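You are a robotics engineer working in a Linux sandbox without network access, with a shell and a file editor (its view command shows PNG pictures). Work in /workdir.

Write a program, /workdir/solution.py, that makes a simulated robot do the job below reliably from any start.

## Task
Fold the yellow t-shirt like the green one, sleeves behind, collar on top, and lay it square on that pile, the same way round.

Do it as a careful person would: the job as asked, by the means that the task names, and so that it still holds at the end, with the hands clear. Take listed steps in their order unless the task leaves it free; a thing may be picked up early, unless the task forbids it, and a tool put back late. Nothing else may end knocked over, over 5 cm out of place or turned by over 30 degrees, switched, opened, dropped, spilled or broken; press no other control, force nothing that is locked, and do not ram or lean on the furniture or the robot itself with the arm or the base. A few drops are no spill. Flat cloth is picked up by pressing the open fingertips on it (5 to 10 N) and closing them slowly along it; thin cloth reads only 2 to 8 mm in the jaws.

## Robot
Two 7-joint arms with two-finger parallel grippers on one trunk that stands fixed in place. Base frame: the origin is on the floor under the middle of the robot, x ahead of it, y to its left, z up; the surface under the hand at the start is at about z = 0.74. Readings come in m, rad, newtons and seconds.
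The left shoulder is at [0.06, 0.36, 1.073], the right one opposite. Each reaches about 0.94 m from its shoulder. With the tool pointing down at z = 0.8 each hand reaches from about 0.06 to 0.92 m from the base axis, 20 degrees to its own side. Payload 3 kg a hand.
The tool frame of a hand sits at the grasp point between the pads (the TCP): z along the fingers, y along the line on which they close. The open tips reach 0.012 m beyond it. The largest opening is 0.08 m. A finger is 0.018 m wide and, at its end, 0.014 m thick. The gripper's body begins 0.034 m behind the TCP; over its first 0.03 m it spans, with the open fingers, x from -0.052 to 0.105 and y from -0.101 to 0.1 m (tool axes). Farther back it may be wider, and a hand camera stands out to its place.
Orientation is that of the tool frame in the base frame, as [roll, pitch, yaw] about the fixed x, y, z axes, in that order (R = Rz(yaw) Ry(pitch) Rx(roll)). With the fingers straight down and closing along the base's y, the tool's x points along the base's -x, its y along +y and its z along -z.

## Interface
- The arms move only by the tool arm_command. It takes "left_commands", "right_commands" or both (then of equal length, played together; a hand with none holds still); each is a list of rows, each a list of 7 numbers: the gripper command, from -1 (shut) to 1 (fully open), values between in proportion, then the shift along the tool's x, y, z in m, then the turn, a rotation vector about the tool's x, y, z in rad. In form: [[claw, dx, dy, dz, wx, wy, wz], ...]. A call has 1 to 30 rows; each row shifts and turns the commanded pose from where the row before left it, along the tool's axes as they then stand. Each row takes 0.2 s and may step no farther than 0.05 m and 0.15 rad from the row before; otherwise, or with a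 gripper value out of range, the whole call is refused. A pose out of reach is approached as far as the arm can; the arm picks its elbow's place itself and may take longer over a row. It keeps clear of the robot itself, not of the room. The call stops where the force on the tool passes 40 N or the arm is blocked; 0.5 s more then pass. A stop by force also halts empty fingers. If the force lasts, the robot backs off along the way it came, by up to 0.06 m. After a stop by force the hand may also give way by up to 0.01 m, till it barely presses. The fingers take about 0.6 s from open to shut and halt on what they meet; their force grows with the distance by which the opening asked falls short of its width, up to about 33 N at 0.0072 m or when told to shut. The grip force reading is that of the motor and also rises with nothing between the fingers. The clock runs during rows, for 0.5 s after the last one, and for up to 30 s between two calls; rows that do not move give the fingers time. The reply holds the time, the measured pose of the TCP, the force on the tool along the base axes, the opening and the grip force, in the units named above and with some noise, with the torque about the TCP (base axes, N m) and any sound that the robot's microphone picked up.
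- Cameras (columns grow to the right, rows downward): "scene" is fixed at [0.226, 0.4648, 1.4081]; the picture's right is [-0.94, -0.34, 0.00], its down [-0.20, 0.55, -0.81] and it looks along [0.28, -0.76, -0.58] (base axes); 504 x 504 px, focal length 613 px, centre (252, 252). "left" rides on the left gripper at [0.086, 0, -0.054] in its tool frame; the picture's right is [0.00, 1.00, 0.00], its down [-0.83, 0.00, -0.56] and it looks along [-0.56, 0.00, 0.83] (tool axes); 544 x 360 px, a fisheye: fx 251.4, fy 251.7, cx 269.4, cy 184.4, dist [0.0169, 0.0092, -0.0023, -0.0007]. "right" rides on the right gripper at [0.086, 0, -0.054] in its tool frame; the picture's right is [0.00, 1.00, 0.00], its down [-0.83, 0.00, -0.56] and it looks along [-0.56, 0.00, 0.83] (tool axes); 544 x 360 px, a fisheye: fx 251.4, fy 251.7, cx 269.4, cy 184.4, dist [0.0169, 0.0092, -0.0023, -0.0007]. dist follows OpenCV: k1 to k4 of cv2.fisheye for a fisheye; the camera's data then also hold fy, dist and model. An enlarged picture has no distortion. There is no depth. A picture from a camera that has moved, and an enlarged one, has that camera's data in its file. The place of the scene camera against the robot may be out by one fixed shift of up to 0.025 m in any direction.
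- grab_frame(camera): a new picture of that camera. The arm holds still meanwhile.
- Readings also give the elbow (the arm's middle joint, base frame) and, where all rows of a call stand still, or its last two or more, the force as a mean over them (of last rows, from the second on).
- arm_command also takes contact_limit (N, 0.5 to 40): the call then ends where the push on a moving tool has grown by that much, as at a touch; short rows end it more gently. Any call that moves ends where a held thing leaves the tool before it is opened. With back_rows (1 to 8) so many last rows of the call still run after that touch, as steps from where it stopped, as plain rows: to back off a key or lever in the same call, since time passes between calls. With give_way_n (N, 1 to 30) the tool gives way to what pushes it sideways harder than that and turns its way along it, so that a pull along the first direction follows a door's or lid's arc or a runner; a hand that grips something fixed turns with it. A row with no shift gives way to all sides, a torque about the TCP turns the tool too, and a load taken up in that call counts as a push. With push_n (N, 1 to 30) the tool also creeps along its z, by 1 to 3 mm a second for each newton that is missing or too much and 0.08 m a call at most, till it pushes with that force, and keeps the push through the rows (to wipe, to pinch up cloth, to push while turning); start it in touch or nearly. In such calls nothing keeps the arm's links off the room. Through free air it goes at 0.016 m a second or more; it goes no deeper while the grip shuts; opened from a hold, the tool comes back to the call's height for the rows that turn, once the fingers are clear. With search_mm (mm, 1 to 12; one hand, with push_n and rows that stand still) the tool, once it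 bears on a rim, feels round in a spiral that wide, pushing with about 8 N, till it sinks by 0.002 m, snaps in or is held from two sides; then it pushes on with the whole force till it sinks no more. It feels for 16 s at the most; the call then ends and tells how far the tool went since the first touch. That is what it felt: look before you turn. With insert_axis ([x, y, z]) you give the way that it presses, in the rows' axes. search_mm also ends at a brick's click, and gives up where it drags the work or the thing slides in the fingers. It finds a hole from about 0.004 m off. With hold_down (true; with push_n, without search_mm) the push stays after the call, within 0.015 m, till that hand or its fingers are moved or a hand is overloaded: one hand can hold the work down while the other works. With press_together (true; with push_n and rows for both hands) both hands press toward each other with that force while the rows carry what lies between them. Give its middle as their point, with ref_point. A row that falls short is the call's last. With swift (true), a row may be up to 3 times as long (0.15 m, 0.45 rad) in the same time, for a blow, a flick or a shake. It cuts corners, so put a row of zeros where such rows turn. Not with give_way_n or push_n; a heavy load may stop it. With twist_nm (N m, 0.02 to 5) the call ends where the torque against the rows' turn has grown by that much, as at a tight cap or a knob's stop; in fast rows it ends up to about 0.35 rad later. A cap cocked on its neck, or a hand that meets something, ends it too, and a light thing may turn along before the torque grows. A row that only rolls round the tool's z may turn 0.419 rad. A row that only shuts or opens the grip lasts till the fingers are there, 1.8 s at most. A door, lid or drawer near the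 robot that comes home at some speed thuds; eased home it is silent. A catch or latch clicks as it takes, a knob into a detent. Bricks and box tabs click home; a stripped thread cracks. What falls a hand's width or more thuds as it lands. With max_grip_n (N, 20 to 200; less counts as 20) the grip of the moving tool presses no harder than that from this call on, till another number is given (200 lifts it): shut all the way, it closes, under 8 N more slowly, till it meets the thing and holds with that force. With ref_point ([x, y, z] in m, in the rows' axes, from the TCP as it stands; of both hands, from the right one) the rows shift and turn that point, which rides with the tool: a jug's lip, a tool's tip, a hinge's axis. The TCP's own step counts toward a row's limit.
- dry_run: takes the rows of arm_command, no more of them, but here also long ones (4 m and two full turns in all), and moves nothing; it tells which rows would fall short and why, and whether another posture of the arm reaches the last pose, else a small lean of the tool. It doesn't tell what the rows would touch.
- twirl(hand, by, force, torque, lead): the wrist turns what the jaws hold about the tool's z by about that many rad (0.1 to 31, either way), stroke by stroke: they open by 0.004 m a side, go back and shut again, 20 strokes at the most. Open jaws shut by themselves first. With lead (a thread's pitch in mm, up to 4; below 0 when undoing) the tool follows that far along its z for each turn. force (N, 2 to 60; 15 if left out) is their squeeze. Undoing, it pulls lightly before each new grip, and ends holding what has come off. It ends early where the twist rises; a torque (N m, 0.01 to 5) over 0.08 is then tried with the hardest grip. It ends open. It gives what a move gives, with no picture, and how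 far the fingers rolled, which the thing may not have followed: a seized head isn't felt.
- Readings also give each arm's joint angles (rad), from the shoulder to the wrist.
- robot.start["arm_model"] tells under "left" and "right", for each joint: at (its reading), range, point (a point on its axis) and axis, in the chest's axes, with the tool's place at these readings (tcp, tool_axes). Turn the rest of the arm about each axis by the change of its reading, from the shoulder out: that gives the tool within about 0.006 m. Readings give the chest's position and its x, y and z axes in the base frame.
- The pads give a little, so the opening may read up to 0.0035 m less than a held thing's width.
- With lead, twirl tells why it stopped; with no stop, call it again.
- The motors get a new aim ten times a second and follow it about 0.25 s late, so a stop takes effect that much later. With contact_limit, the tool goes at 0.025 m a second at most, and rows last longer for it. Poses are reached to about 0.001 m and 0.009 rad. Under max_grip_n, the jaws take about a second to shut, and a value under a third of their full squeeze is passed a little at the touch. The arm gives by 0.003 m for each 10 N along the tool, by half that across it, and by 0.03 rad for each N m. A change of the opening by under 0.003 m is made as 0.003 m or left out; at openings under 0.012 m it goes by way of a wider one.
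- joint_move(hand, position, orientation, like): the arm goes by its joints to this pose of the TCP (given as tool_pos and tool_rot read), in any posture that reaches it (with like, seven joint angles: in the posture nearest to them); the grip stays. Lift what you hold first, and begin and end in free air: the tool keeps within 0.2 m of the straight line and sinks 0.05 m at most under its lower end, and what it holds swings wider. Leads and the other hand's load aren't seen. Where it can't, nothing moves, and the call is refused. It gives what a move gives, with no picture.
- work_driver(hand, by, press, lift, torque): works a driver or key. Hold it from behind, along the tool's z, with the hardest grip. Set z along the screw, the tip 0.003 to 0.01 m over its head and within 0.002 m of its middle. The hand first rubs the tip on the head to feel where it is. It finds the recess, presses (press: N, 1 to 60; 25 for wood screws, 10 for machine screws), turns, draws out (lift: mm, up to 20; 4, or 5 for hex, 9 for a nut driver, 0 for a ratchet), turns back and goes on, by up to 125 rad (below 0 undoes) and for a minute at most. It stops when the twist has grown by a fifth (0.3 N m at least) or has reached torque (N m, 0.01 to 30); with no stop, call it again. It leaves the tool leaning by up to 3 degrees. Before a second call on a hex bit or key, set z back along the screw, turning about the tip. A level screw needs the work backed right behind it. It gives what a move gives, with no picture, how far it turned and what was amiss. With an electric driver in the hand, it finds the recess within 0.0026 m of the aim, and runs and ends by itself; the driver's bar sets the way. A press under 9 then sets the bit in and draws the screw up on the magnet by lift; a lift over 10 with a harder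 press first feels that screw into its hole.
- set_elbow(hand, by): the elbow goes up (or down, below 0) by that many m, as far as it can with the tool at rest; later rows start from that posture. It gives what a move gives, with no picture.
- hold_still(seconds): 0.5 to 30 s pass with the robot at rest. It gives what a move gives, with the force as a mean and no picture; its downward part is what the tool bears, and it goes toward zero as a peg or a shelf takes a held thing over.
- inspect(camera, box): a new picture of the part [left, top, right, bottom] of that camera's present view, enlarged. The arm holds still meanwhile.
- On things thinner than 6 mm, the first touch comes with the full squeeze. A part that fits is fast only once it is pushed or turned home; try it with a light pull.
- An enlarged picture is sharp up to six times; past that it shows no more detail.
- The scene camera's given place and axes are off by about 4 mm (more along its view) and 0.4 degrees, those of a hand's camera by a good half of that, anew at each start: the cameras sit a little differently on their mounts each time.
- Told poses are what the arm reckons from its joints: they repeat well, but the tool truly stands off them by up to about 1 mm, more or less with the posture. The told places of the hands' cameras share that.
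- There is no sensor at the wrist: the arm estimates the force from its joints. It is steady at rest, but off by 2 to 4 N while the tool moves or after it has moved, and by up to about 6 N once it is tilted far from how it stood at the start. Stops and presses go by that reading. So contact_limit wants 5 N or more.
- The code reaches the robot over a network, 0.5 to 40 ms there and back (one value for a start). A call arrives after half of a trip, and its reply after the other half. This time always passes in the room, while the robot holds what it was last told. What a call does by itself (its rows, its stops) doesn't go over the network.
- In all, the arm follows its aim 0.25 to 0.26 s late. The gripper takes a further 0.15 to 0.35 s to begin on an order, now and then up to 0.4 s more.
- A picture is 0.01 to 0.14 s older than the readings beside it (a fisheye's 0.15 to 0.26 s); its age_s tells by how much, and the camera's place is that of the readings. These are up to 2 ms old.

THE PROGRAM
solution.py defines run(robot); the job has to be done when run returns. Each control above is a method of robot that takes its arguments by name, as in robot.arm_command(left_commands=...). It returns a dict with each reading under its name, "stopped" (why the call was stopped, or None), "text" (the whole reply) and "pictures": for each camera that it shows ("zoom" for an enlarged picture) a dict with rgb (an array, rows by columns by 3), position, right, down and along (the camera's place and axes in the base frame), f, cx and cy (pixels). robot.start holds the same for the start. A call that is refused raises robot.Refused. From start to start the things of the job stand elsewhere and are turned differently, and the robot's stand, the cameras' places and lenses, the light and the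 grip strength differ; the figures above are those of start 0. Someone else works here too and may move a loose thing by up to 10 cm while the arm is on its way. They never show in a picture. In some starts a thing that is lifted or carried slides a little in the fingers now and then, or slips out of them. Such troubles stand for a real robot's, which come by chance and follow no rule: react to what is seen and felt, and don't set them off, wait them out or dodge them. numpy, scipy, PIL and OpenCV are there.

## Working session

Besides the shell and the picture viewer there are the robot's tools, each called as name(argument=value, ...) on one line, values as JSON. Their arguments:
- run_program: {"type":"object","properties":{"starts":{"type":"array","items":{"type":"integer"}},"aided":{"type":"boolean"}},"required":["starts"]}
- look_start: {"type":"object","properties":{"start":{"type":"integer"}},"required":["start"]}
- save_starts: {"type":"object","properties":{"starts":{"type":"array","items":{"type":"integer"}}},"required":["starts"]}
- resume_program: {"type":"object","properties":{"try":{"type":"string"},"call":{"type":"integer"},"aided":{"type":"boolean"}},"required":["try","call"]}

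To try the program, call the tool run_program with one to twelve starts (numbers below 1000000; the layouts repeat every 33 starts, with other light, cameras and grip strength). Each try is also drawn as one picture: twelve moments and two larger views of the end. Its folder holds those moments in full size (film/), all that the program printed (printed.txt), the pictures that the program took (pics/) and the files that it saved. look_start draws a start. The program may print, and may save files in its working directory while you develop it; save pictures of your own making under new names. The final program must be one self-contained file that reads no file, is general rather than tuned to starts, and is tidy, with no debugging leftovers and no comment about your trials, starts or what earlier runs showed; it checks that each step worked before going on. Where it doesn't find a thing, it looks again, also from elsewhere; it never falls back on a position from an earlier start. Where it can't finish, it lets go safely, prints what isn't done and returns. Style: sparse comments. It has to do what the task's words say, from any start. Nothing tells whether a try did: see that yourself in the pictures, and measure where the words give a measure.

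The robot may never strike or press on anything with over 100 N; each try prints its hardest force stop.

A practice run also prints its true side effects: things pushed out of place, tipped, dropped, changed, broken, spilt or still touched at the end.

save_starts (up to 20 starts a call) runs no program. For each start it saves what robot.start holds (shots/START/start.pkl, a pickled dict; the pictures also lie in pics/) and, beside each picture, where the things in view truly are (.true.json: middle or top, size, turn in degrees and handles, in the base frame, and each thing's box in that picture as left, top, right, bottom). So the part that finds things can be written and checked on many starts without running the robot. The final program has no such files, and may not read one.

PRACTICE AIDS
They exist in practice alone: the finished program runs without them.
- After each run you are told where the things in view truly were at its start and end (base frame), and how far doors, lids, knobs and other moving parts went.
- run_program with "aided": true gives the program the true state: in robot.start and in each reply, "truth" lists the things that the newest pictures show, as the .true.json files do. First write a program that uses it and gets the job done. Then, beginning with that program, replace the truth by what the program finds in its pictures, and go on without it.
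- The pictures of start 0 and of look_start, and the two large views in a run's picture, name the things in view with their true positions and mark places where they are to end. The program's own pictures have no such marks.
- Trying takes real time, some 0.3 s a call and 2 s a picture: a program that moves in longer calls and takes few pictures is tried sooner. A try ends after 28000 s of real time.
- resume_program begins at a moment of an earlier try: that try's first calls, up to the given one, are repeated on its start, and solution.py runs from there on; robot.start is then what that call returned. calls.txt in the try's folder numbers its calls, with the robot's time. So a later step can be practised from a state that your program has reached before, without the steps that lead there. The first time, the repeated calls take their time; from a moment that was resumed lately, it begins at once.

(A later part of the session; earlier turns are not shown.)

View /workdir/dev/m2.png

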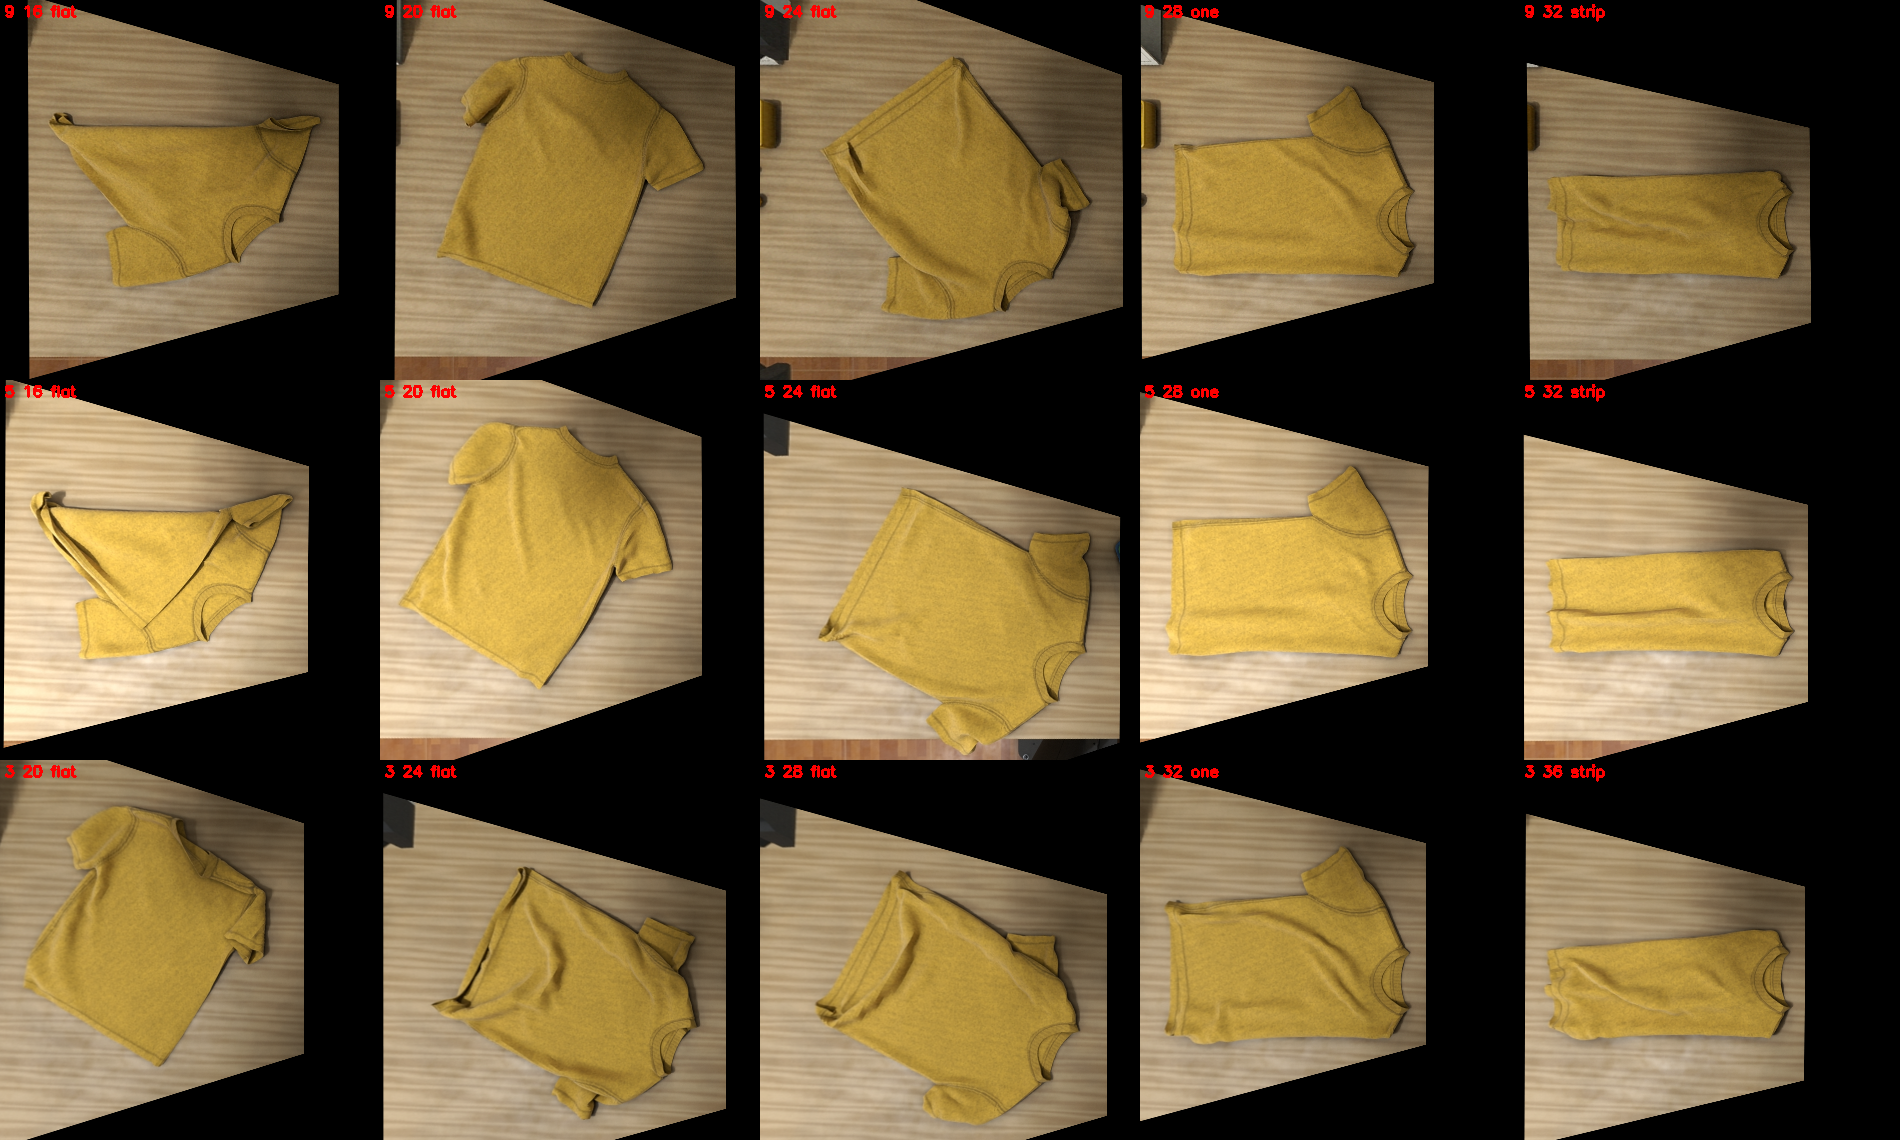

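View /workdir/dev/m1.png

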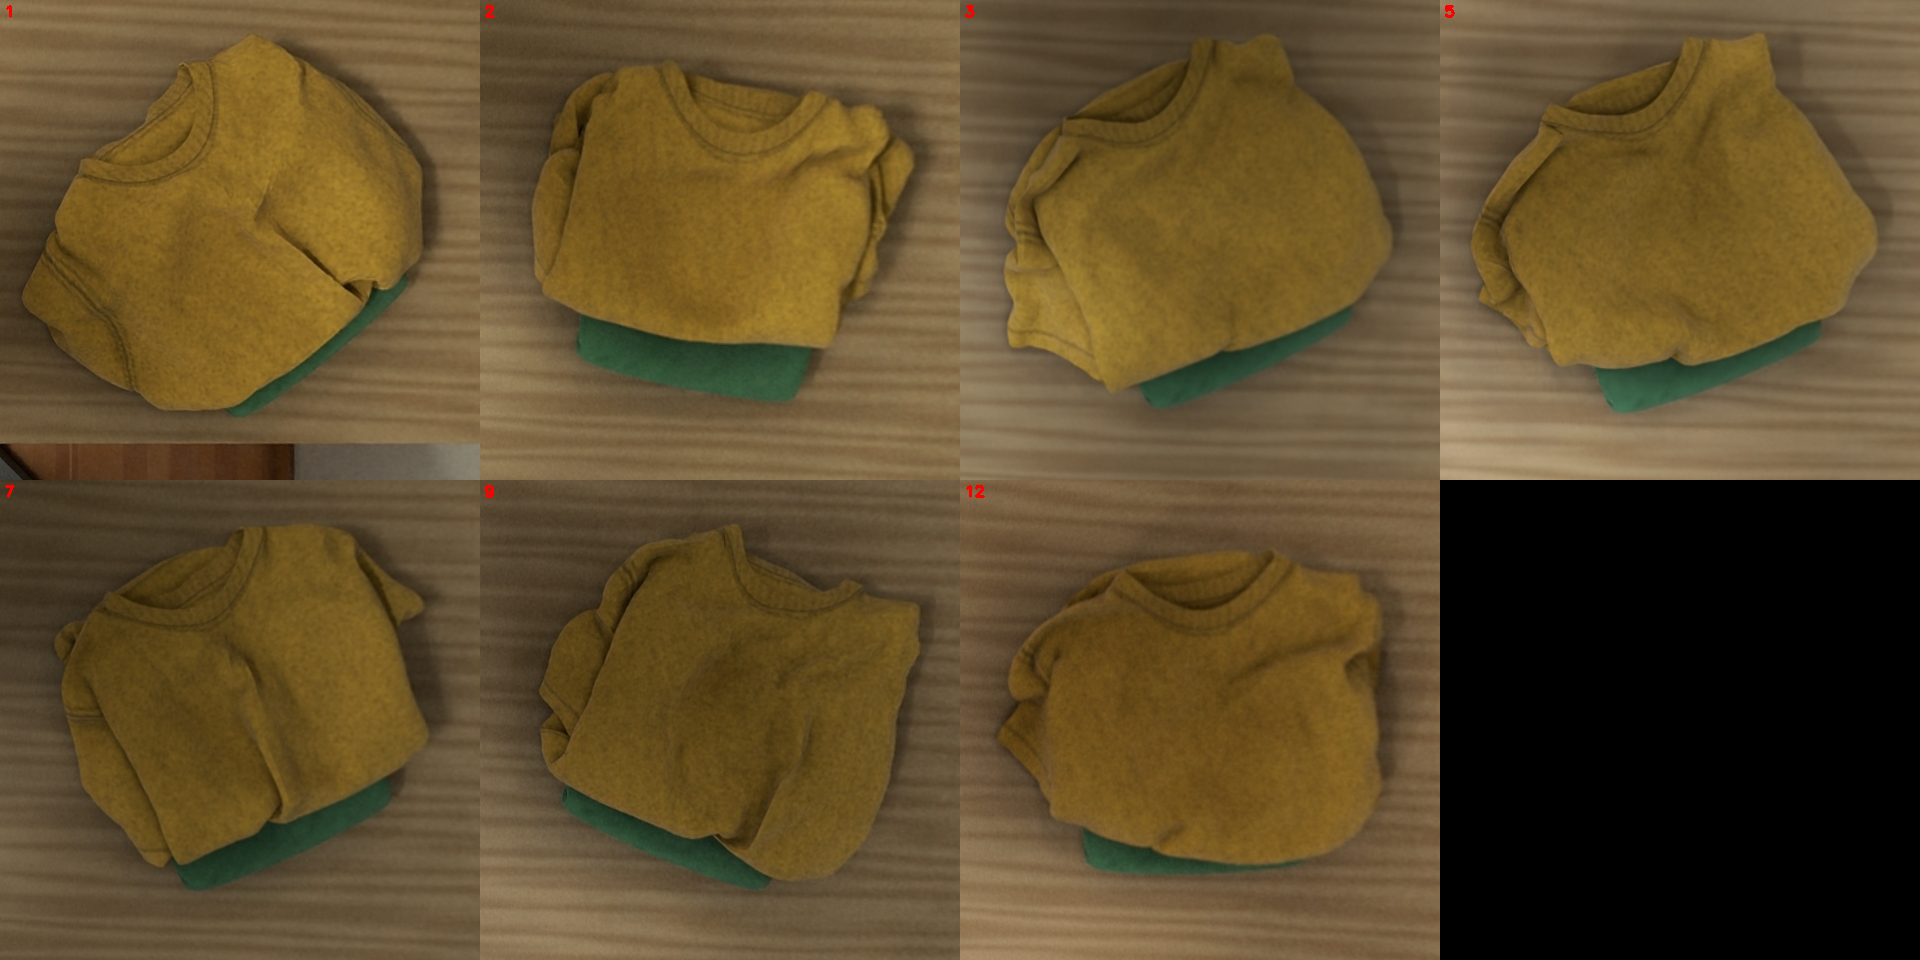

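```bash
cd /workdir; python3 -m dev.pv 6 320 '026_start9/v04[1-6]*' '026_start5/v04[1-6]*' '026_start2/v*turned*' '026_start2/v*lower*' '026_start2/v*upper*'; for s in 0 1 2 7 12; do echo "=== $s"; sed -e 's/ F\[[^]]*\]//g' -e 's/  */ /g' runs/026_start$s/log.txt | grep  -e '^fit' -e '^one 0' -e '^strip 0' -e shut -e TROUBLE -e '^length' -e hold -e packet -e turned -e '!!' | cut -c1-150; done
```

```text
=== 0
fit top 0.192 [0.49, -0.036] -175.18 hem -0.214 -173.798 off [-0.264, -0.013] area 0.028 bare/stray 923.2 0.0 front False
 shut* t=22.0/151 | l [ 0.471 -0.098 0.765] w0.0075 | r [ 0.33 -0.3 1.15] w0.0801 el -0.35 arm -0.471
length 0.232
 shut* t=46.6/353 | l [0.556 0.19 0.755] w0.0048 | r [ 0.33 -0.3 1.15] w0.0801 el -0.35 arm -0.47
length 0.421
 shut* t=66.6/576 | l [0.478 0.394 0.775] w0.0045 | r [ 0.495 -0.011 0.757] w0.0045 el -0.24 arm -0.353
fit top 0.307 [0.391, 0.094] 9.372 hem 0.391 -0.003 off [-0.107, -0.02] area 0.104 bare/stray 380.56 51.0 front False
 shut* t=92.2/761 | l [0.435 0.253 0.756] w0.0039 | r [ 0.33 -0.3 1.151] w0.0801 el -0.35 arm -0.47
length 0.486
 shut* t=112.0/932 | l [0.48 0.396 0.775] w0.0033 | r [ 0.441 -0.077 0.754] w0.0045 el -0.26 arm -0.372
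fit top 0.721 [0.504, -0.022] 40.845 hem 0.204 87.89 off [-0.217, 0.167] area 0.092 bare/stray 458.24 3.12 front True
 hold (0, 0.07) [[0.055, 0.135], [0.057, -0.135]]
 shut* t=137.3/1117 | l [0.457 0.116 0.754] w0.003 | r [ 0.636 -0.086 0.755] w0.003 el -0.25 arm -0.367
fit top 0.589 [0.821, 0.07] 148.207 hem 0.548 149.787 off [-0.007, -0.001] area 0.131 bare/stray 54.68 0.0 front False
 hold (0.3, 1) [[0.416, 0.139], [0.408, -0.126]]
 shut* t=166.9/1382 | l [0.545 0.392 0.755] w0.0036 | r [0.405 0.167 0.755] w0.0033 el -0.15 arm -0.246
fit top 0.605 [0.424, -0.141] 69.464 hem 0.61 68.094 off [-0.005, -0.015] area 0.132 bare/stray 51.48 0.0 front True
 shut* t=198.3/1582 | l [0.497 0.265 0.755] w0.0042 | r [ 0.346 -0.061 0.754] w0.0039 el -0.23 arm -0.336
one 0.577 [0.525, -0.085] 88.856 sides [0.101, 0.096, 0.098, 0.097, 0.101] bare/stray cm2 0.16 6.2
 shut* t=224.1/1810 | l [0.612 0.322 0.755] w0.0039 | r [ 0.62 -0.039 0.755] w0.0042 el -0.19 arm -0.298
strip 0.394 [0.516, -0.086] 89.203 widths [0.185, 0.175, 0.171, 0.174, 0.171] bare/stray cm2 2.92 0.2
TROUBLE the side folds are untidy
fit top 0.196 [0.452, 0.045] 25.188 hem 0.225 1.435 off [-0.274, -0.021] area 0.072 bare/stray 804.8 109.52 front False
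 shut* t=260.7/1982 | l [ 0.458 -0.049 0.758] w0.0051 | r [ 0.33 -0.3 1.15] w0.0801 el -0.35 arm -0.472
length 0.409
 shut* t=281.2/2110 | l [0.431 0.002 0.755] w0.0048 | r [ 0.33 -0.3 1.15] w0.0801 el -0.35 arm -0.473
length 0.371
 shut* t=305.3/2257 | l [0.536 0.043 0.755] w0.0045 | r [ 0.33 -0.3 1.15] w0.0801 el -0.35 arm -0.474
length 0.432
 shut* t=325.5/2400 | l [0.478 0.393 0.776] w0.0042 | r [ 0.428 -0.022 0.756] w0.0051 el -0.24 arm -0.346
fit top 0.294 [0.404, 0.177] -13.286 hem 0.562 4.879 off [-0.118, 0.025] area 0.103 bare/stray 390.44 38.0 front False
 shut* t=348.2/2488 | l [ 0.724 -0.091 0.758] w0.0 | r [ 0.33 -0.3 1.15] w0.0795 el -0.35 arm -0.469
fit top 0.323 [0.406, 0.175] -13.277 hem 0.514 5.508 off [-0.12, 0.027] area 0.102 bare/stray 394.8 33.48 front False
 shut* t=366.4/2595 | l [0.442 0.253 0.756] w0.0045 | r [ 0.33 -0.3 1.15] w0.0795 el -0.35 arm -0.47
length 0.485
 shut* t=385.3/2751 | l [0.48 0.398 0.776] w0.0021 | r [ 0.465 -0.072 0.755] w0.0045 el -0.26 arm -0.371
fit top 0.732 [0.515, -0.014] 39.031 hem 0.37 -1.568 off [-0.198, -0.029] area 0.089 bare/stray 517.68 5.68 front True
 hold (0, 0.07) [[0.056, 0.135], [0.058, -0.135]]
 shut t=408.0/2864 | l [0.475 0.125 0.755] w0.0039 | r [ 0.646 -0.083 0.755] w0.003 el -0.29 arm -0.408
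fit top 0.587 [0.817, 0.062] 145.048 hem 0.501 151.207 off [-0.003, 0.012] area 0.131 bare/stray 65.64 0.0 front False
 hold (0.3, 1) [[0.415, 0.14], [0.402, -0.128]]
 shut* t=436.5/3018 | l [0.548 0.396 0.755] w0.0039 | r [0.407 0.168 0.755] w0.0042 el -0.14 arm -0.235
fit top 0.563 [0.45, -0.147] 73.316 hem 0.646 71.147 off [-0.007, -0.022] area 0.133 bare/stray 63.12 0.88 front True
 shut* t=466.1/3153 | l [0.501 0.261 0.755] w0.0033 | r [ 0.378 -0.076 0.755] w0.0039 el -0.23 arm -0.341
one 0.427 [0.525, -0.094] 87.879 sides [0.094, 0.096, 0.099, 0.098, 0.096] bare/stray cm2 36.8 0.92
 shut* t=495.2/3335 | l [0.618 0.282 0.756] w0.0027 | r [ 0.623 -0.05 0.755] w0.0042 el -0.22 arm -0.33
strip 0.33 [0.522, -0.108] 89.994 widths [0.177, 0.168, 0.171, 0.173, 0.168] bare/stray cm2 10.88 0.0
strip 0.331 [0.525, -0.109] 90.114 widths [0.175, 0.169, 0.17, 0.173, 0.169] bare/stray cm2 11.96 0.0
 shut* t=545.0/3608 | l [ 0.602 -0.07 0.758] w0.0021 | r [ 0.452 -0.068 0.756] w0.0039 el -0.25 arm -0.359
=== 1
fit top 0.181 [0.734, -0.094] -135.325 hem -0.221 -139.273 off [-0.268, -0.012] area 0.027 bare/stray 1027.88 0.0 front False
 shut t=19.5/144 | l [ 0.742 -0.16 0.769] w0.0086 | r [ 0.33 -0.3 1.15] w0.0799 el -0.35 arm -0.466
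length 0.285
 shut* t=43.2/359 | l [0.647 0.045 0.755] w0.0043 | r [ 0.33 -0.3 1.15] w0.0799 el -0.35 arm -0.468
length 0.432
 shut t=62.2/562 | l [0.59 0.309 0.774] w0.0041 | r [ 0.568 -0.109 0.756] w0.007 el -0.28 arm -0.39
fit top 0.388 [0.646, 0.179] -41.755 hem -0.157 -39.815 off [-0.113, -0.045] area 0.075 bare/stray 652.24 28.44 front False
 shut* t=84.4/680 | l [0.756 0.229 0.76 ] w0.0 | r [ 0.33 -0.3 1.15] w0.0796 el -0.34 arm -0.46
fit top 0.351 [0.646, 0.178] -40.933 hem -0.16 -40.62 off [-0.111, -0.052] area 0.075 bare/stray 660.96 35.44 front False
 shut* t=105.9/816 | l [ 0.753 -0.16 0.758] w0.0052 | r [ 0.33 -0.3 1.15] w0.0796 el -0.35 arm -0.47
length 0.439
 shut* t=124.3/989 | l [0.591 0.308 0.772] w0.0041 | r [ 0.504 -0.108 0.755] w0.0059 el -0.27 arm -0.386
fit top 0.768 [0.581, 0.183] -40.865 hem 0.349 -103.271 off [-0.188, -0.176] area 0.103 bare/stray 333.96 1.2 front False
 hold (0, 0.07) [[0.058, 0.135], [0.059, -0.135]]
 shut* t=153.1/1223 | l [0.713 0.247 0.755] w0.0034 | r [0.538 0.043 0.755] w0.0038 el -0.21 arm -0.313
fit top 0.603 [0.895, -0.004] -179.643 hem 0.691 -179.415 off [-0.001, 0.01] area 0.136 bare/stray 42.0 0.0 front True
 hold (0.3, 1) [[0.419, 0.135], [0.419, -0.139]]
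 shut* t=176.4/1448 | l [0.475 0.122 0.755] w0.0032 | r [ 0.48 -0.153 0.754] w0.0041 el -0.29 arm -0.401
fit top 0.732 [0.626, -0.114] 97.291 hem 0.7 95.947 off [-0.002, 0.003] area 0.137 bare/stray 38.12 0.0 front True
 shut* t=204.9/1654 | l [0.482 0.278 0.755] w0.004 | r [ 0.526 -0.078 0.755] w0.004 el -0.24 arm -0.354
one 0.605 [0.552, -0.097] 88.926 sides [0.097, 0.097, 0.098, 0.097, 0.097] bare/stray cm2 0.08 0.08
 shut* t=234.0/1886 | l [0.64 0.311 0.755] w0.0041 | r [ 0.647 -0.052 0.755] w0.004 el -0.23 arm -0.343
strip 0.471 [0.549, -0.102] 89.875 widths [0.189, 0.181, 0.175, 0.171, 0.165] bare/stray cm2 5.04 0.0
strip 0.472 [0.549, -0.102] 89.815 widths [0.189, 0.181, 0.177, 0.171, 0.165] bare/stray cm2 4.84 0.0
 shut* t=282.5/2058 | l [ 0.632 -0.062 0.757] w0.004 | r [ 0.469 -0.061 0.757] w0.0043 el -0.24 arm -0.356
 turned t=289.9/2145 | l [ 0.543 -0.071 1.221] w0.0036 | r [ 0.659 -0.21 1.22 ] w0.0036 el -0.36 arm -0.48
packet edges [-0.0, 0.052, -0.015, 0.036] bare/stray 0.88 40.16 neck None [{'name': 'yellow t-shirt', 'centre': [0.607, -0.343, 0.786], 'corners': [[0
=== 2
fit top 0.252 [0.581, -0.215] -178.821 hem -0.139 -177.983 off [-0.261, -0.032] area 0.031 bare/stray 999.08 0.0 front False
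 shut* t=20.2/147 | l [ 0.558 -0.27 0.766] w0.0062 | r [ 0.33 -0.3 1.15] w0.0801 el -0.35 arm -0.471
length 0.252
 shut* t=42.8/363 | l [0.442 0.067 0.756] w0.0048 | r [ 0.33 -0.3 1.15] w0.0801 el -0.35 arm -0.471
length 0.413
 shut* t=64.2/585 | l [0.476 0.3 0.774] w0.0045 | r [ 0.444 -0.096 0.754] w0.0053 el -0.26 arm -0.373
fit top 0.436 [0.608, -0.124] 58.969 hem -0.112 31.145 off [-0.211, -0.035] area 0.057 bare/stray 749.44 1.8 front False
 shut* t=89.2/782 | l [0.708 0.236 0.76 ] w0.0084 | r [ 0.33 -0.3 1.15] w0.0798 el -0.35 arm -0.465
length 0.424
 shut* t=116.0/989 | l [ 0.42 -0.106 0.754] w0.005 | r [ 0.33 -0.3 1.15] w0.0798 el -0.35 arm -0.464
length 0.37
 shut* t=141.0/1207 | l [ 0.401 -0.044 0.754] w0.0053 | r [ 0.329 -0.3 1.15 ] w0.0798 el -0.34 arm -0.464
length 0.435
 shut* t=160.5/1435 | l [0.478 0.303 0.774] w0.0053 | r [ 0.558 -0.111 0.755] w0.0048 el -0.28 arm -0.389
fit top 0.801 [0.491, -0.085] 39.498 hem 0.382 -0.814 off [-0.179, -0.038] area 0.096 bare/stray 411.56 1.48 front False
 hold (0, 0.07) [[0.057, 0.135], [0.058, -0.135]]
 shut* t=184.2/1612 | l [0.45 0.055 0.755] w0.0034 | r [ 0.622 -0.153 0.755] w0.0036 el -0.29 arm -0.41
fit top 0.695 [0.826, -0.014] 178.846 hem 0.66 -180.0 off [0.006, -0.012] area 0.139 bare/stray 37.56 0.0 front True
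 shut* t=209.1/1840 | l [ 0.413 -0.083 0.755] w0.0042 | r [ 0.778 -0.107 0.755] w0.0042 el -0.29 arm -0.405
one 0.554 [0.533, -0.099] 90.608 sides [0.098, 0.095, 0.092, 0.09, 0.087] bare/stray cm2 0.32 1.68
 shut* t=234.9/2012 | l [0.62 0.316 0.755] w0.0039 | r [ 0.625 -0.051 0.755] w0.0039 el -0.21 arm -0.32
strip 0.543 [0.524, -0.102] 88.709 widths [0.187, 0.187, 0.187, 0.181, 0.179] bare/stray cm2 0.0 0.0
strip 0.539 [0.527, -0.101] 88.762 widths [0.187, 0.185, 0.185, 0.181, 0.176] bare/stray cm2 0.0 0.0
 shut* t=281.8/2198 | l [ 0.611 -0.064 0.757] w0.0031 | r [ 0.447 -0.059 0.756] w0.0042 el -0.24 arm -0.348
 turned t=288.7/2245 | l [ 0.566 -0.071 1.219] w0.0028 | r [ 0.534 -0.25 1.22 ] w0.0036 el -0.35 arm -0.468
packet edges [-0.004, 0.037, -0.037, 0.03] bare/stray 33.52 17.44 neck None [{'name': 'yellow t-shirt', 'centre': [0.51, -0.358, 0.793], 'corners': [[
=== 7
fit top 0.277 [0.627, -0.104] 172.927 hem -0.204 173.725 off [-0.265, -0.004] area 0.028 bare/stray 1025.24 0.0 front False
 shut* t=21.4/152 | l [ 0.598 -0.136 0.761] w0.0061 | r [ 0.33 -0.3 1.15] w0.0802 el -0.35 arm -0.471
length 0.24
 shut* t=47.4/377 | l [0.451 0.101 0.755] w0.0046 | r [ 0.33 -0.3 1.15] w0.0802 el -0.35 arm -0.47
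length 0.416
 shut* t=68.6/608 | l [0.481 0.327 0.775] w0.0042 | r [ 0.427 -0.071 0.754] w0.0046 el -0.26 arm -0.365
fit top 0.811 [0.498, -0.073] 43.943 hem 0.327 0.877 off [-0.181, -0.04] area 0.09 bare/stray 465.28 0.68 front True
 hold (0, 0.07) [[0.057, 0.135], [0.055, -0.135]]
 shut* t=92.3/795 | l [0.447 0.064 0.755] w0.0034 | r [ 0.632 -0.131 0.754] w0.003 el -0.31 arm -0.427
fit top 0.622 [0.825, 0.003] -179.194 hem 0.568 178.304 off [0.001, -0.024] area 0.136 bare/stray 47.04 0.0 front False
 hold (0.3, 1) [[0.418, 0.136], [0.412, -0.106]]
 shut* t=117.6/983 | l [0.413 0.126 0.755] w0.0034 | r [ 0.402 -0.117 0.755] w0.0034 el -0.29 arm -0.403
TROUBLE the arms would meet
fit top 0.643 [0.814, 0.006] -178.764 hem 0.461 -179.992 off [-0.01, -0.018] area 0.133 bare/stray 54.08 0.88 front False
 hold (0.3, 1) [[0.414, 0.129], [0.402, -0.109]]
 shut* t=143.7/1119 | l [0.422 0.124 0.754] w0.0042 | r [ 0.41 -0.114 0.755] w0.0038 el -0.26 arm -0.376
TROUBLE the arms would meet
fit top 0.637 [0.812, 0.004] -179.936 hem 0.519 178.08 off [-0.008, -0.016] area 0.135 bare/stray 43.12 1.72 front False
 hold (0.3, 1) [[0.417, 0.131], [0.413, -0.11]]
 shut* t=170.9/1260 | l [0.412 0.127 0.755] w0.0038 | r [ 0.398 -0.112 0.755] w0.0042 el -0.26 arm -0.372
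fit top 0.597 [0.44, -0.177] 53.221 hem 0.579 52.904 off [-0.025, 0.008] area 0.128 bare/stray 71.84 0.0 front True
 shut* t=200.1/1495 | l [0.592 0.189 0.756] w0.0046 | r [ 0.391 -0.082 0.755] w0.0034 el -0.25 arm -0.356
one 0.533 [0.542, -0.111] 89.985 sides [0.097, 0.093, 0.093, 0.097, 0.097] bare/stray cm2 1.24 0.84
 shut t=226.9/1692 | l [0.624 0.301 0.756] w0.0034 | r [ 0.639 -0.066 0.755] w0.0038 el -0.21 arm -0.319
strip 0.35 [0.539, -0.123] 91.582 widths [0.193, 0.173, 0.172, 0.171, 0.168] bare/stray cm2 12.92 0.0
strip 0.351 [0.54, -0.124] 91.767 widths [0.193, 0.175, 0.175, 0.171, 0.167] bare/stray cm2 13.04 0.0
 shut* t=281.1/1957 | l [ 0.624 -0.081 0.757] w0.0027 | r [ 0.457 -0.086 0.757] w0.0019 el -0.25 arm -0.366
 turned t=287.9/2005 | l [ 0.51 -0.037 1.219] w0.0023 | r [ 0.589 -0.202 1.22 ] w0.0019 el -0.34 arm -0.461
packet edges [0.001, 0.025, -0.027, 0.057] bare/stray 17.56 20.68 neck None [{'name': 'yellow t-shirt', 'centre': [0.524, -0.328, 0.793], 'corners': [
=== 12
fit top 0.201 [0.62, -0.038] 175.611 hem -0.192 171.371 off [-0.263, -0.011] area 0.029 bare/stray 1017.72 0.0 front False
 shut* t=21.8/144 | l [ 0.59 -0.066 0.759] w0.0046 | r [ 0.33 -0.3 1.15] w0.0801 el -0.35 arm -0.472
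length 0.265
 shut* t=45.4/351 | l [0.466 0.104 0.755] w0.0048 | r [ 0.33 -0.3 1.15] w0.0801 el -0.35 arm -0.472
length 0.442
 shut t=66.3/572 | l [0.502 0.352 0.773] w0.0027 | r [ 0.492 -0.076 0.755] w0.0044 el -0.26 arm -0.372
fit top 0.402 [0.564, -0.065] 39.05 hem 0.324 1.728 off [-0.211, -0.015] area 0.081 bare/stray 620.92 35.48 front False
 shut* t=87.9/717 | l [0.708 0.271 0.756] w0.0 | r [ 0.33 -0.3 1.15] w0.0797 el -0.34 arm -0.462
fit top 0.385 [0.566, -0.065] 38.456 hem 0.329 1.675 off [-0.222, -0.024] area 0.079 bare/stray 637.88 40.08 front False
 shut* t=106.4/820 | l [ 0.655 -0.161 0.756] w0.0044 | r [ 0.33 -0.3 1.15] w0.0797 el -0.35 arm -0.465
length 0.413
 shut* t=133.1/1029 | l [ 0.417 -0.041 0.755] w0.007 | r [ 0.33 -0.301 1.151] w0.0797 el -0.35 arm -0.466
length 0.421
 shut* t=149.4/1208 | l [0.496 0.352 0.776] w0.0066 | r [ 0.564 -0.05 0.754] w0.0037 el -0.26 arm -0.372
fit top 0.71 [0.529, -0.015] 33.458 hem 0.377 -4.233 off [-0.202, -0.036] area 0.087 bare/stray 510.92 2.12 front True
 hold (0, 0.07) [[0.055, 0.135], [0.058, -0.135]]
 shut* t=173.1/1476 | l [0.501 0.128 0.755] w0.0044 | r [ 0.653 -0.095 0.754] w0.0049 el -0.28 arm -0.393
fit top 0.636 [0.859, 0.01] -179.428 hem 0.653 179.463 off [-0.003, -0.029] area 0.136 bare/stray 54.48 1.48 front False
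 hold (0.3, 1) [[0.421, 0.133], [0.42, -0.125]]
 shut* t=199.9/1688 | l [0.444 0.159 0.755] w0.0039 | r [ 0.44 -0.098 0.754] w0.0034 el -0.27 arm -0.383
fit top 0.641 [0.415, -0.085] 31.51 hem 0.613 29.282 off [-0.004, -0.015] area 0.134 bare/stray 35.92 0.12 front True
 shut t=224.4/1917 | l [0.724 0.194 0.755] w0.0039 | r [0.403 0.027 0.755] w0.0037 el -0.21 arm -0.317
one 0.541 [0.542, -0.093] 89.978 sides [0.095, 0.095, 0.097, 0.1, 0.098] bare/stray cm2 2.16 1.08
 shut* t=248.7/2039 | l [0.621 0.315 0.755] w0.0037 | r [ 0.639 -0.045 0.754] w0.0036 el -0.21 arm -0.322
strip 0.462 [0.541, -0.1] 91.404 widths [0.193, 0.184, 0.179, 0.179, 0.17] bare/stray cm2 1.4 0.0
strip 0.454 [0.542, -0.099] 91.231 widths [0.193, 0.183, 0.178, 0.177, 0.17] bare/stray cm2 1.92 0.0
 shut* t=298.0/2219 | l [ 0.626 -0.057 0.758] w0.0027 | r [ 0.459 -0.06 0.758] w0.0036 el -0.25 arm -0.359
 turned t=304.4/2261 | l [0.545 0.016 1.218] w0.0026 | r [ 0.555 -0.168 1.222] w0.0031 el -0.33 arm -0.451
packet edges [0.002, 0.047, -0.012, 0.036] bare/stray 5.48 30.28 neck None [{'name': 'yellow t-shirt', 'centre': [0.56, -0.29, 0.787], 'corners': [[0.
```

View /workdir/dev/m1.png

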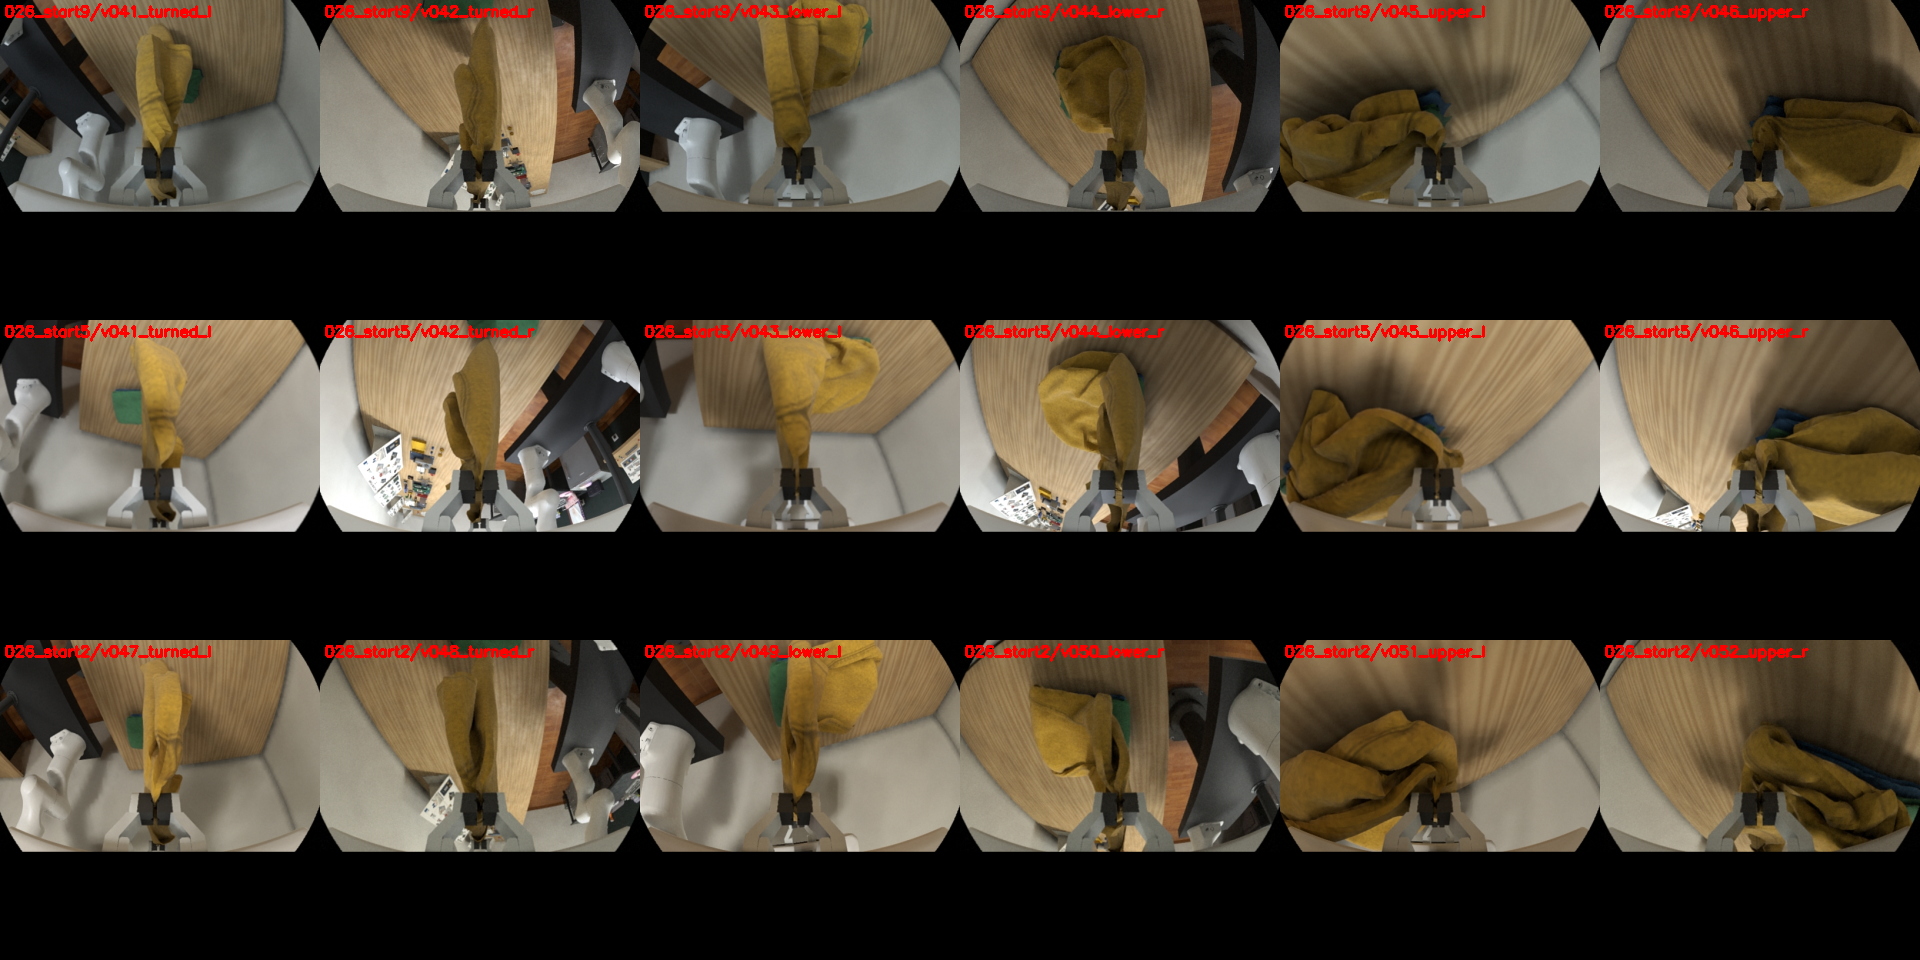

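View /workdir/runs/026_start9/film.png

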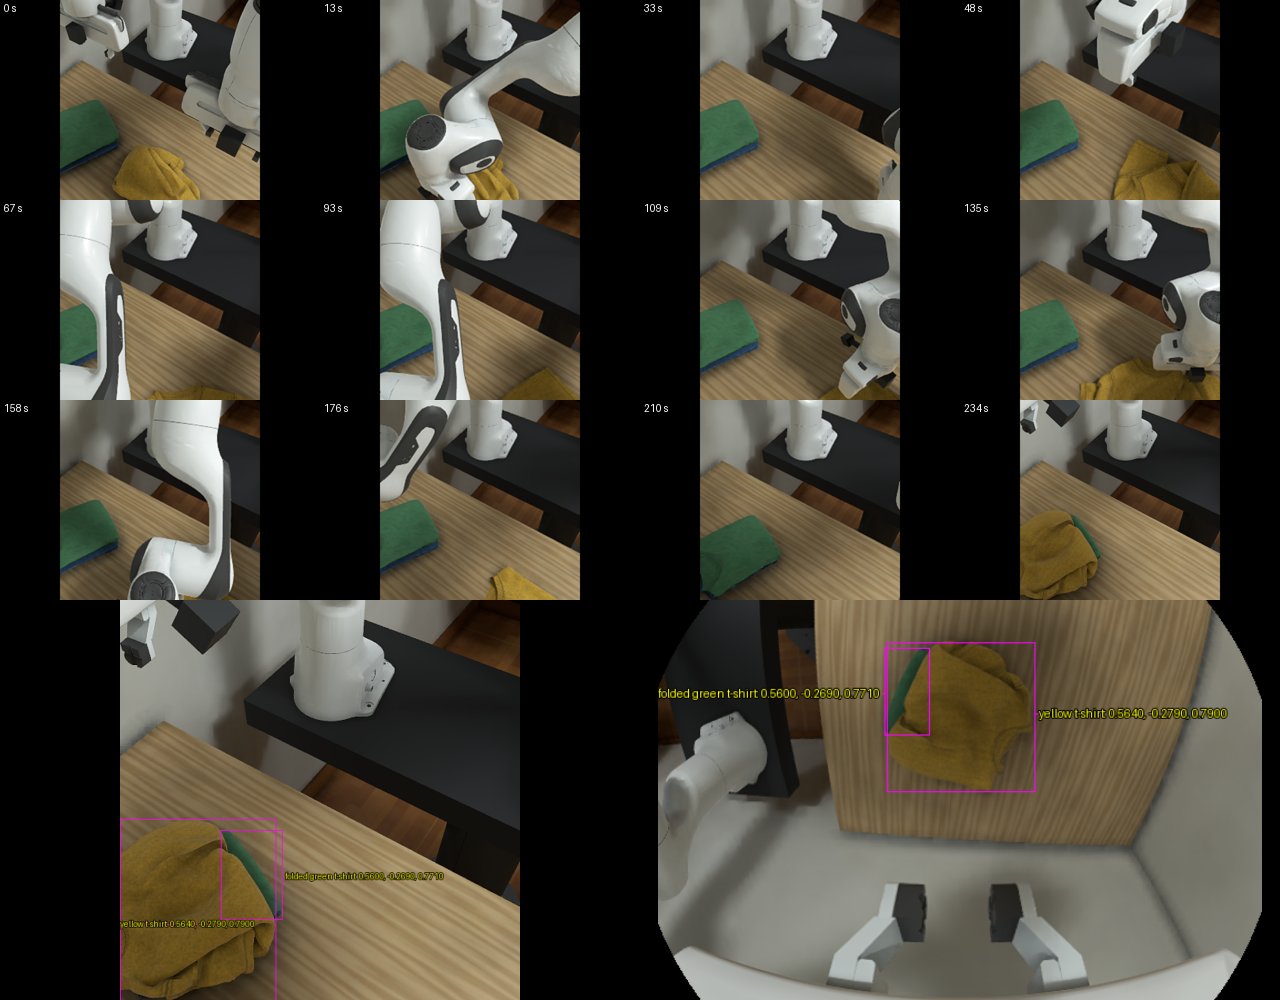

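```bash
cd /workdir; ls runs; for d in runs/02[23]_start*; do echo $d $(ls $d | grep -E "turned|lower|upper" | tr '\n' ' '); done; grep -H -e "packet" -e "turned" runs/02[23]_start*/log.txt | sed -e 's/ F\[[^]]*\]//g' | cut -c1-220
```

```text
003_start4
004_start25
004_start4
004_start6
004_start9
005_start11
005_start16
005_start25
005_start28
005_start4
005_start5
005_start6
005_start9
006_start10
006_start11
006_start13
006_start16
006_start2
006_start25
006_start28
006_start3
006_start4
006_start5
006_start6
006_start9
007_start2
008_start25
009_start25
010_start25
011_start2
012_start25
013_start25
014_start25
014_start8
015_start25
015_start8
016_start12
016_start21
017_start25
018_start0
018_start1
018_start11
018_start14
018_start17
018_start18
018_start22
018_start25
018_start26
018_start32
018_start7
018_start8
019_start0
019_start11
020_start0
020_start1
020_start11
020_start14
020_start17
020_start18
020_start22
020_start25
020_start26
020_start32
020_start7
020_start8
021_start0
021_start1
021_start14
021_start18
021_start22
021_start26
021_start8
021_start9
022_start0
022_start1
022_start11
022_start14
022_start18
022_start25
022_start8
022_start9
023_start10
023_start2
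023_start25
023_start3
023_start4
023_start5
023_start6
023_start9
024_start0
024_start1
024_start14
024_start18
024_start25
024_start5
024_start8
024_start9
025_start0
025_start1
025_start12
025_start14
025_start25
025_start3
025_start7
025_start8
026_start0
026_start1
026_start12
026_start2
026_start3
026_start5
026_start7
026_start9
runs/022_start0
runs/022_start1
runs/022_start11
runs/022_start14
runs/022_start18
runs/022_start25
runs/022_start8
runs/022_start9
runs/023_start10
runs/023_start2 v061_turned_l.pkl v062_turned_r.pkl
runs/023_start25
runs/023_start3
runs/023_start4
runs/023_start5 v065_turned_l.pkl v066_turned_r.pkl
runs/023_start6 v077_turned_l.pkl v078_turned_r.pkl
runs/023_start9
runs/022_start0/log.txt:  turned t=20.1/43 | l [ 0.557 -0.     1.219] w0.0363 | r [ 0.542 -0.17   1.22 ] w0.0363 el -0.41 arm -0.52
runs/022_start0/log.txt:  turned t=48.6/95 | l [ 0.557 -0.     1.221] w0.036 | r [ 0.541 -0.17   1.221] w0.0363 el -0.35 arm -0.471
runs/022_start1/log.txt:  turned t=18.6/39 | l [ 0.565 -0.062  1.219] w0.0362 | r [ 0.664 -0.2    1.22 ] w0.0362 el -0.29 arm -0.408
runs/022_start11/log.txt:  turned t=43.4/85 | l [0.526 0.036 1.219] w0.0364 | r [ 0.576 -0.126  1.22 ] w0.0364 el -0.33 arm -0.447
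runs/022_start11/log.txt:  turned t=73.1/129 | l [0.526 0.035 1.22 ] w0.0364 | r [ 0.575 -0.128  1.219] w0.0364 el -0.33 arm -0.448
runs/022_start14/log.txt:  turned t=58.4/131 | l [0.571 0.022 1.22 ] w0.0362 | r [ 0.529 -0.144  1.22 ] w0.0355 el -0.38 arm -0.49
runs/022_start14/log.txt:  turned t=88.0/179 | l [0.572 0.021 1.221] w0.0362 | r [ 0.528 -0.142  1.219] w0.0364 el -0.34 arm -0.452
runs/022_start18/log.txt:   dry left hand would fall short: row 2 (row 2: the arm would meet the other arm; short by 0.021 m and 0.0 rad; no clear posture reaches the last pose from here; it does with the tool turned by 
runs/022_start25/log.txt:  turned t=40.8/89 | l [0.55  0.008 1.219] w0.0355 | r [ 0.55  -0.161  1.221] w0.0355 el -0.38 arm -0.497
runs/022_start25/log.txt:  turned t=69.8/138 | l [0.551 0.008 1.222] w0.0355 | r [ 0.551 -0.163  1.219] w0.0363 el -0.34 arm -0.461
runs/022_start8/log.txt:  turned t=40.2/90 | l [0.606 0.016 1.219] w0.036 | r [ 0.584 -0.154  1.22 ] w0.0364 el -0.35 arm -0.464
runs/022_start8/log.txt:  turned t=69.6/141 | l [0.604 0.015 1.22 ] w0.036 | r [ 0.584 -0.154  1.219] w0.0364 el -0.34 arm -0.455
runs/022_start9/log.txt:  turned t=37.2/82 | l [ 0.577 -0.034  1.22 ] w0.0364 | r [ 0.524 -0.196  1.22 ] w0.0356 el -0.45 arm -0.557
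runs/022_start9/log.txt:  turned t=65.6/131 | l [ 0.576 -0.034  1.22 ] w0.036 | r [ 0.523 -0.196  1.221] w0.0364 el -0.36 arm -0.481
runs/023_start2/log.txt:  turned t=365.4/5436 | l [ 0.567 -0.064  1.221] w0.0036 | r [ 0.536 -0.229  1.22 ] w0.0045 el -0.41 arm -0.526
runs/023_start2/log.txt:packet edges [-0.012, 0.004, -0.013, 0.01] bare/stray 5.28 0.0 neck 0 [{'name': 'yellow t-shirt', 'centre': [0.499, -0.343, 0.799], 'corners': [[0.384, -0.408, 0.792], [0.557, -0.447, 0.806], [0.5
runs/023_start5/log.txt:  turned t=390.5/5487 | l [0.534 0.042 1.22 ] w0.0017 | r [ 0.596 -0.115  1.22 ] w0.0036 el -0.33 arm -0.442
runs/023_start5/log.txt:packet edges [-0.027, 0.034, 0.01, 0.012] bare/stray 24.8 12.68 neck 0.0020000000949949026 [{'name': 'yellow t-shirt', 'centre': [0.546, -0.245, 0.794], 'corners': [[0.413, -0.184, 0.767], [0.526,
runs/023_start6/log.txt:  turned t=451.6/6364 | l [0.529 0.03  1.221] w0.0018 | r [ 0.573 -0.13   1.22 ] w0.0018 el -0.33 arm -0.449
runs/023_start6/log.txt:packet edges [-0.01, 0.018, 0.005, 0.031] bare/stray 6.12 5.4 neck 0.007000000216066837 [{'name': 'yellow t-shirt', 'centre': [0.495, -0.252, 0.796], 'corners': [[0.383, -0.177, 0.787], [0.435, -0
```

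```bash
cd /workdir; python3 -m dev.pv 3 640 '026_start9/v04[1-4]*' '026_start2/v*lower*'
```

```text
(no output)
```

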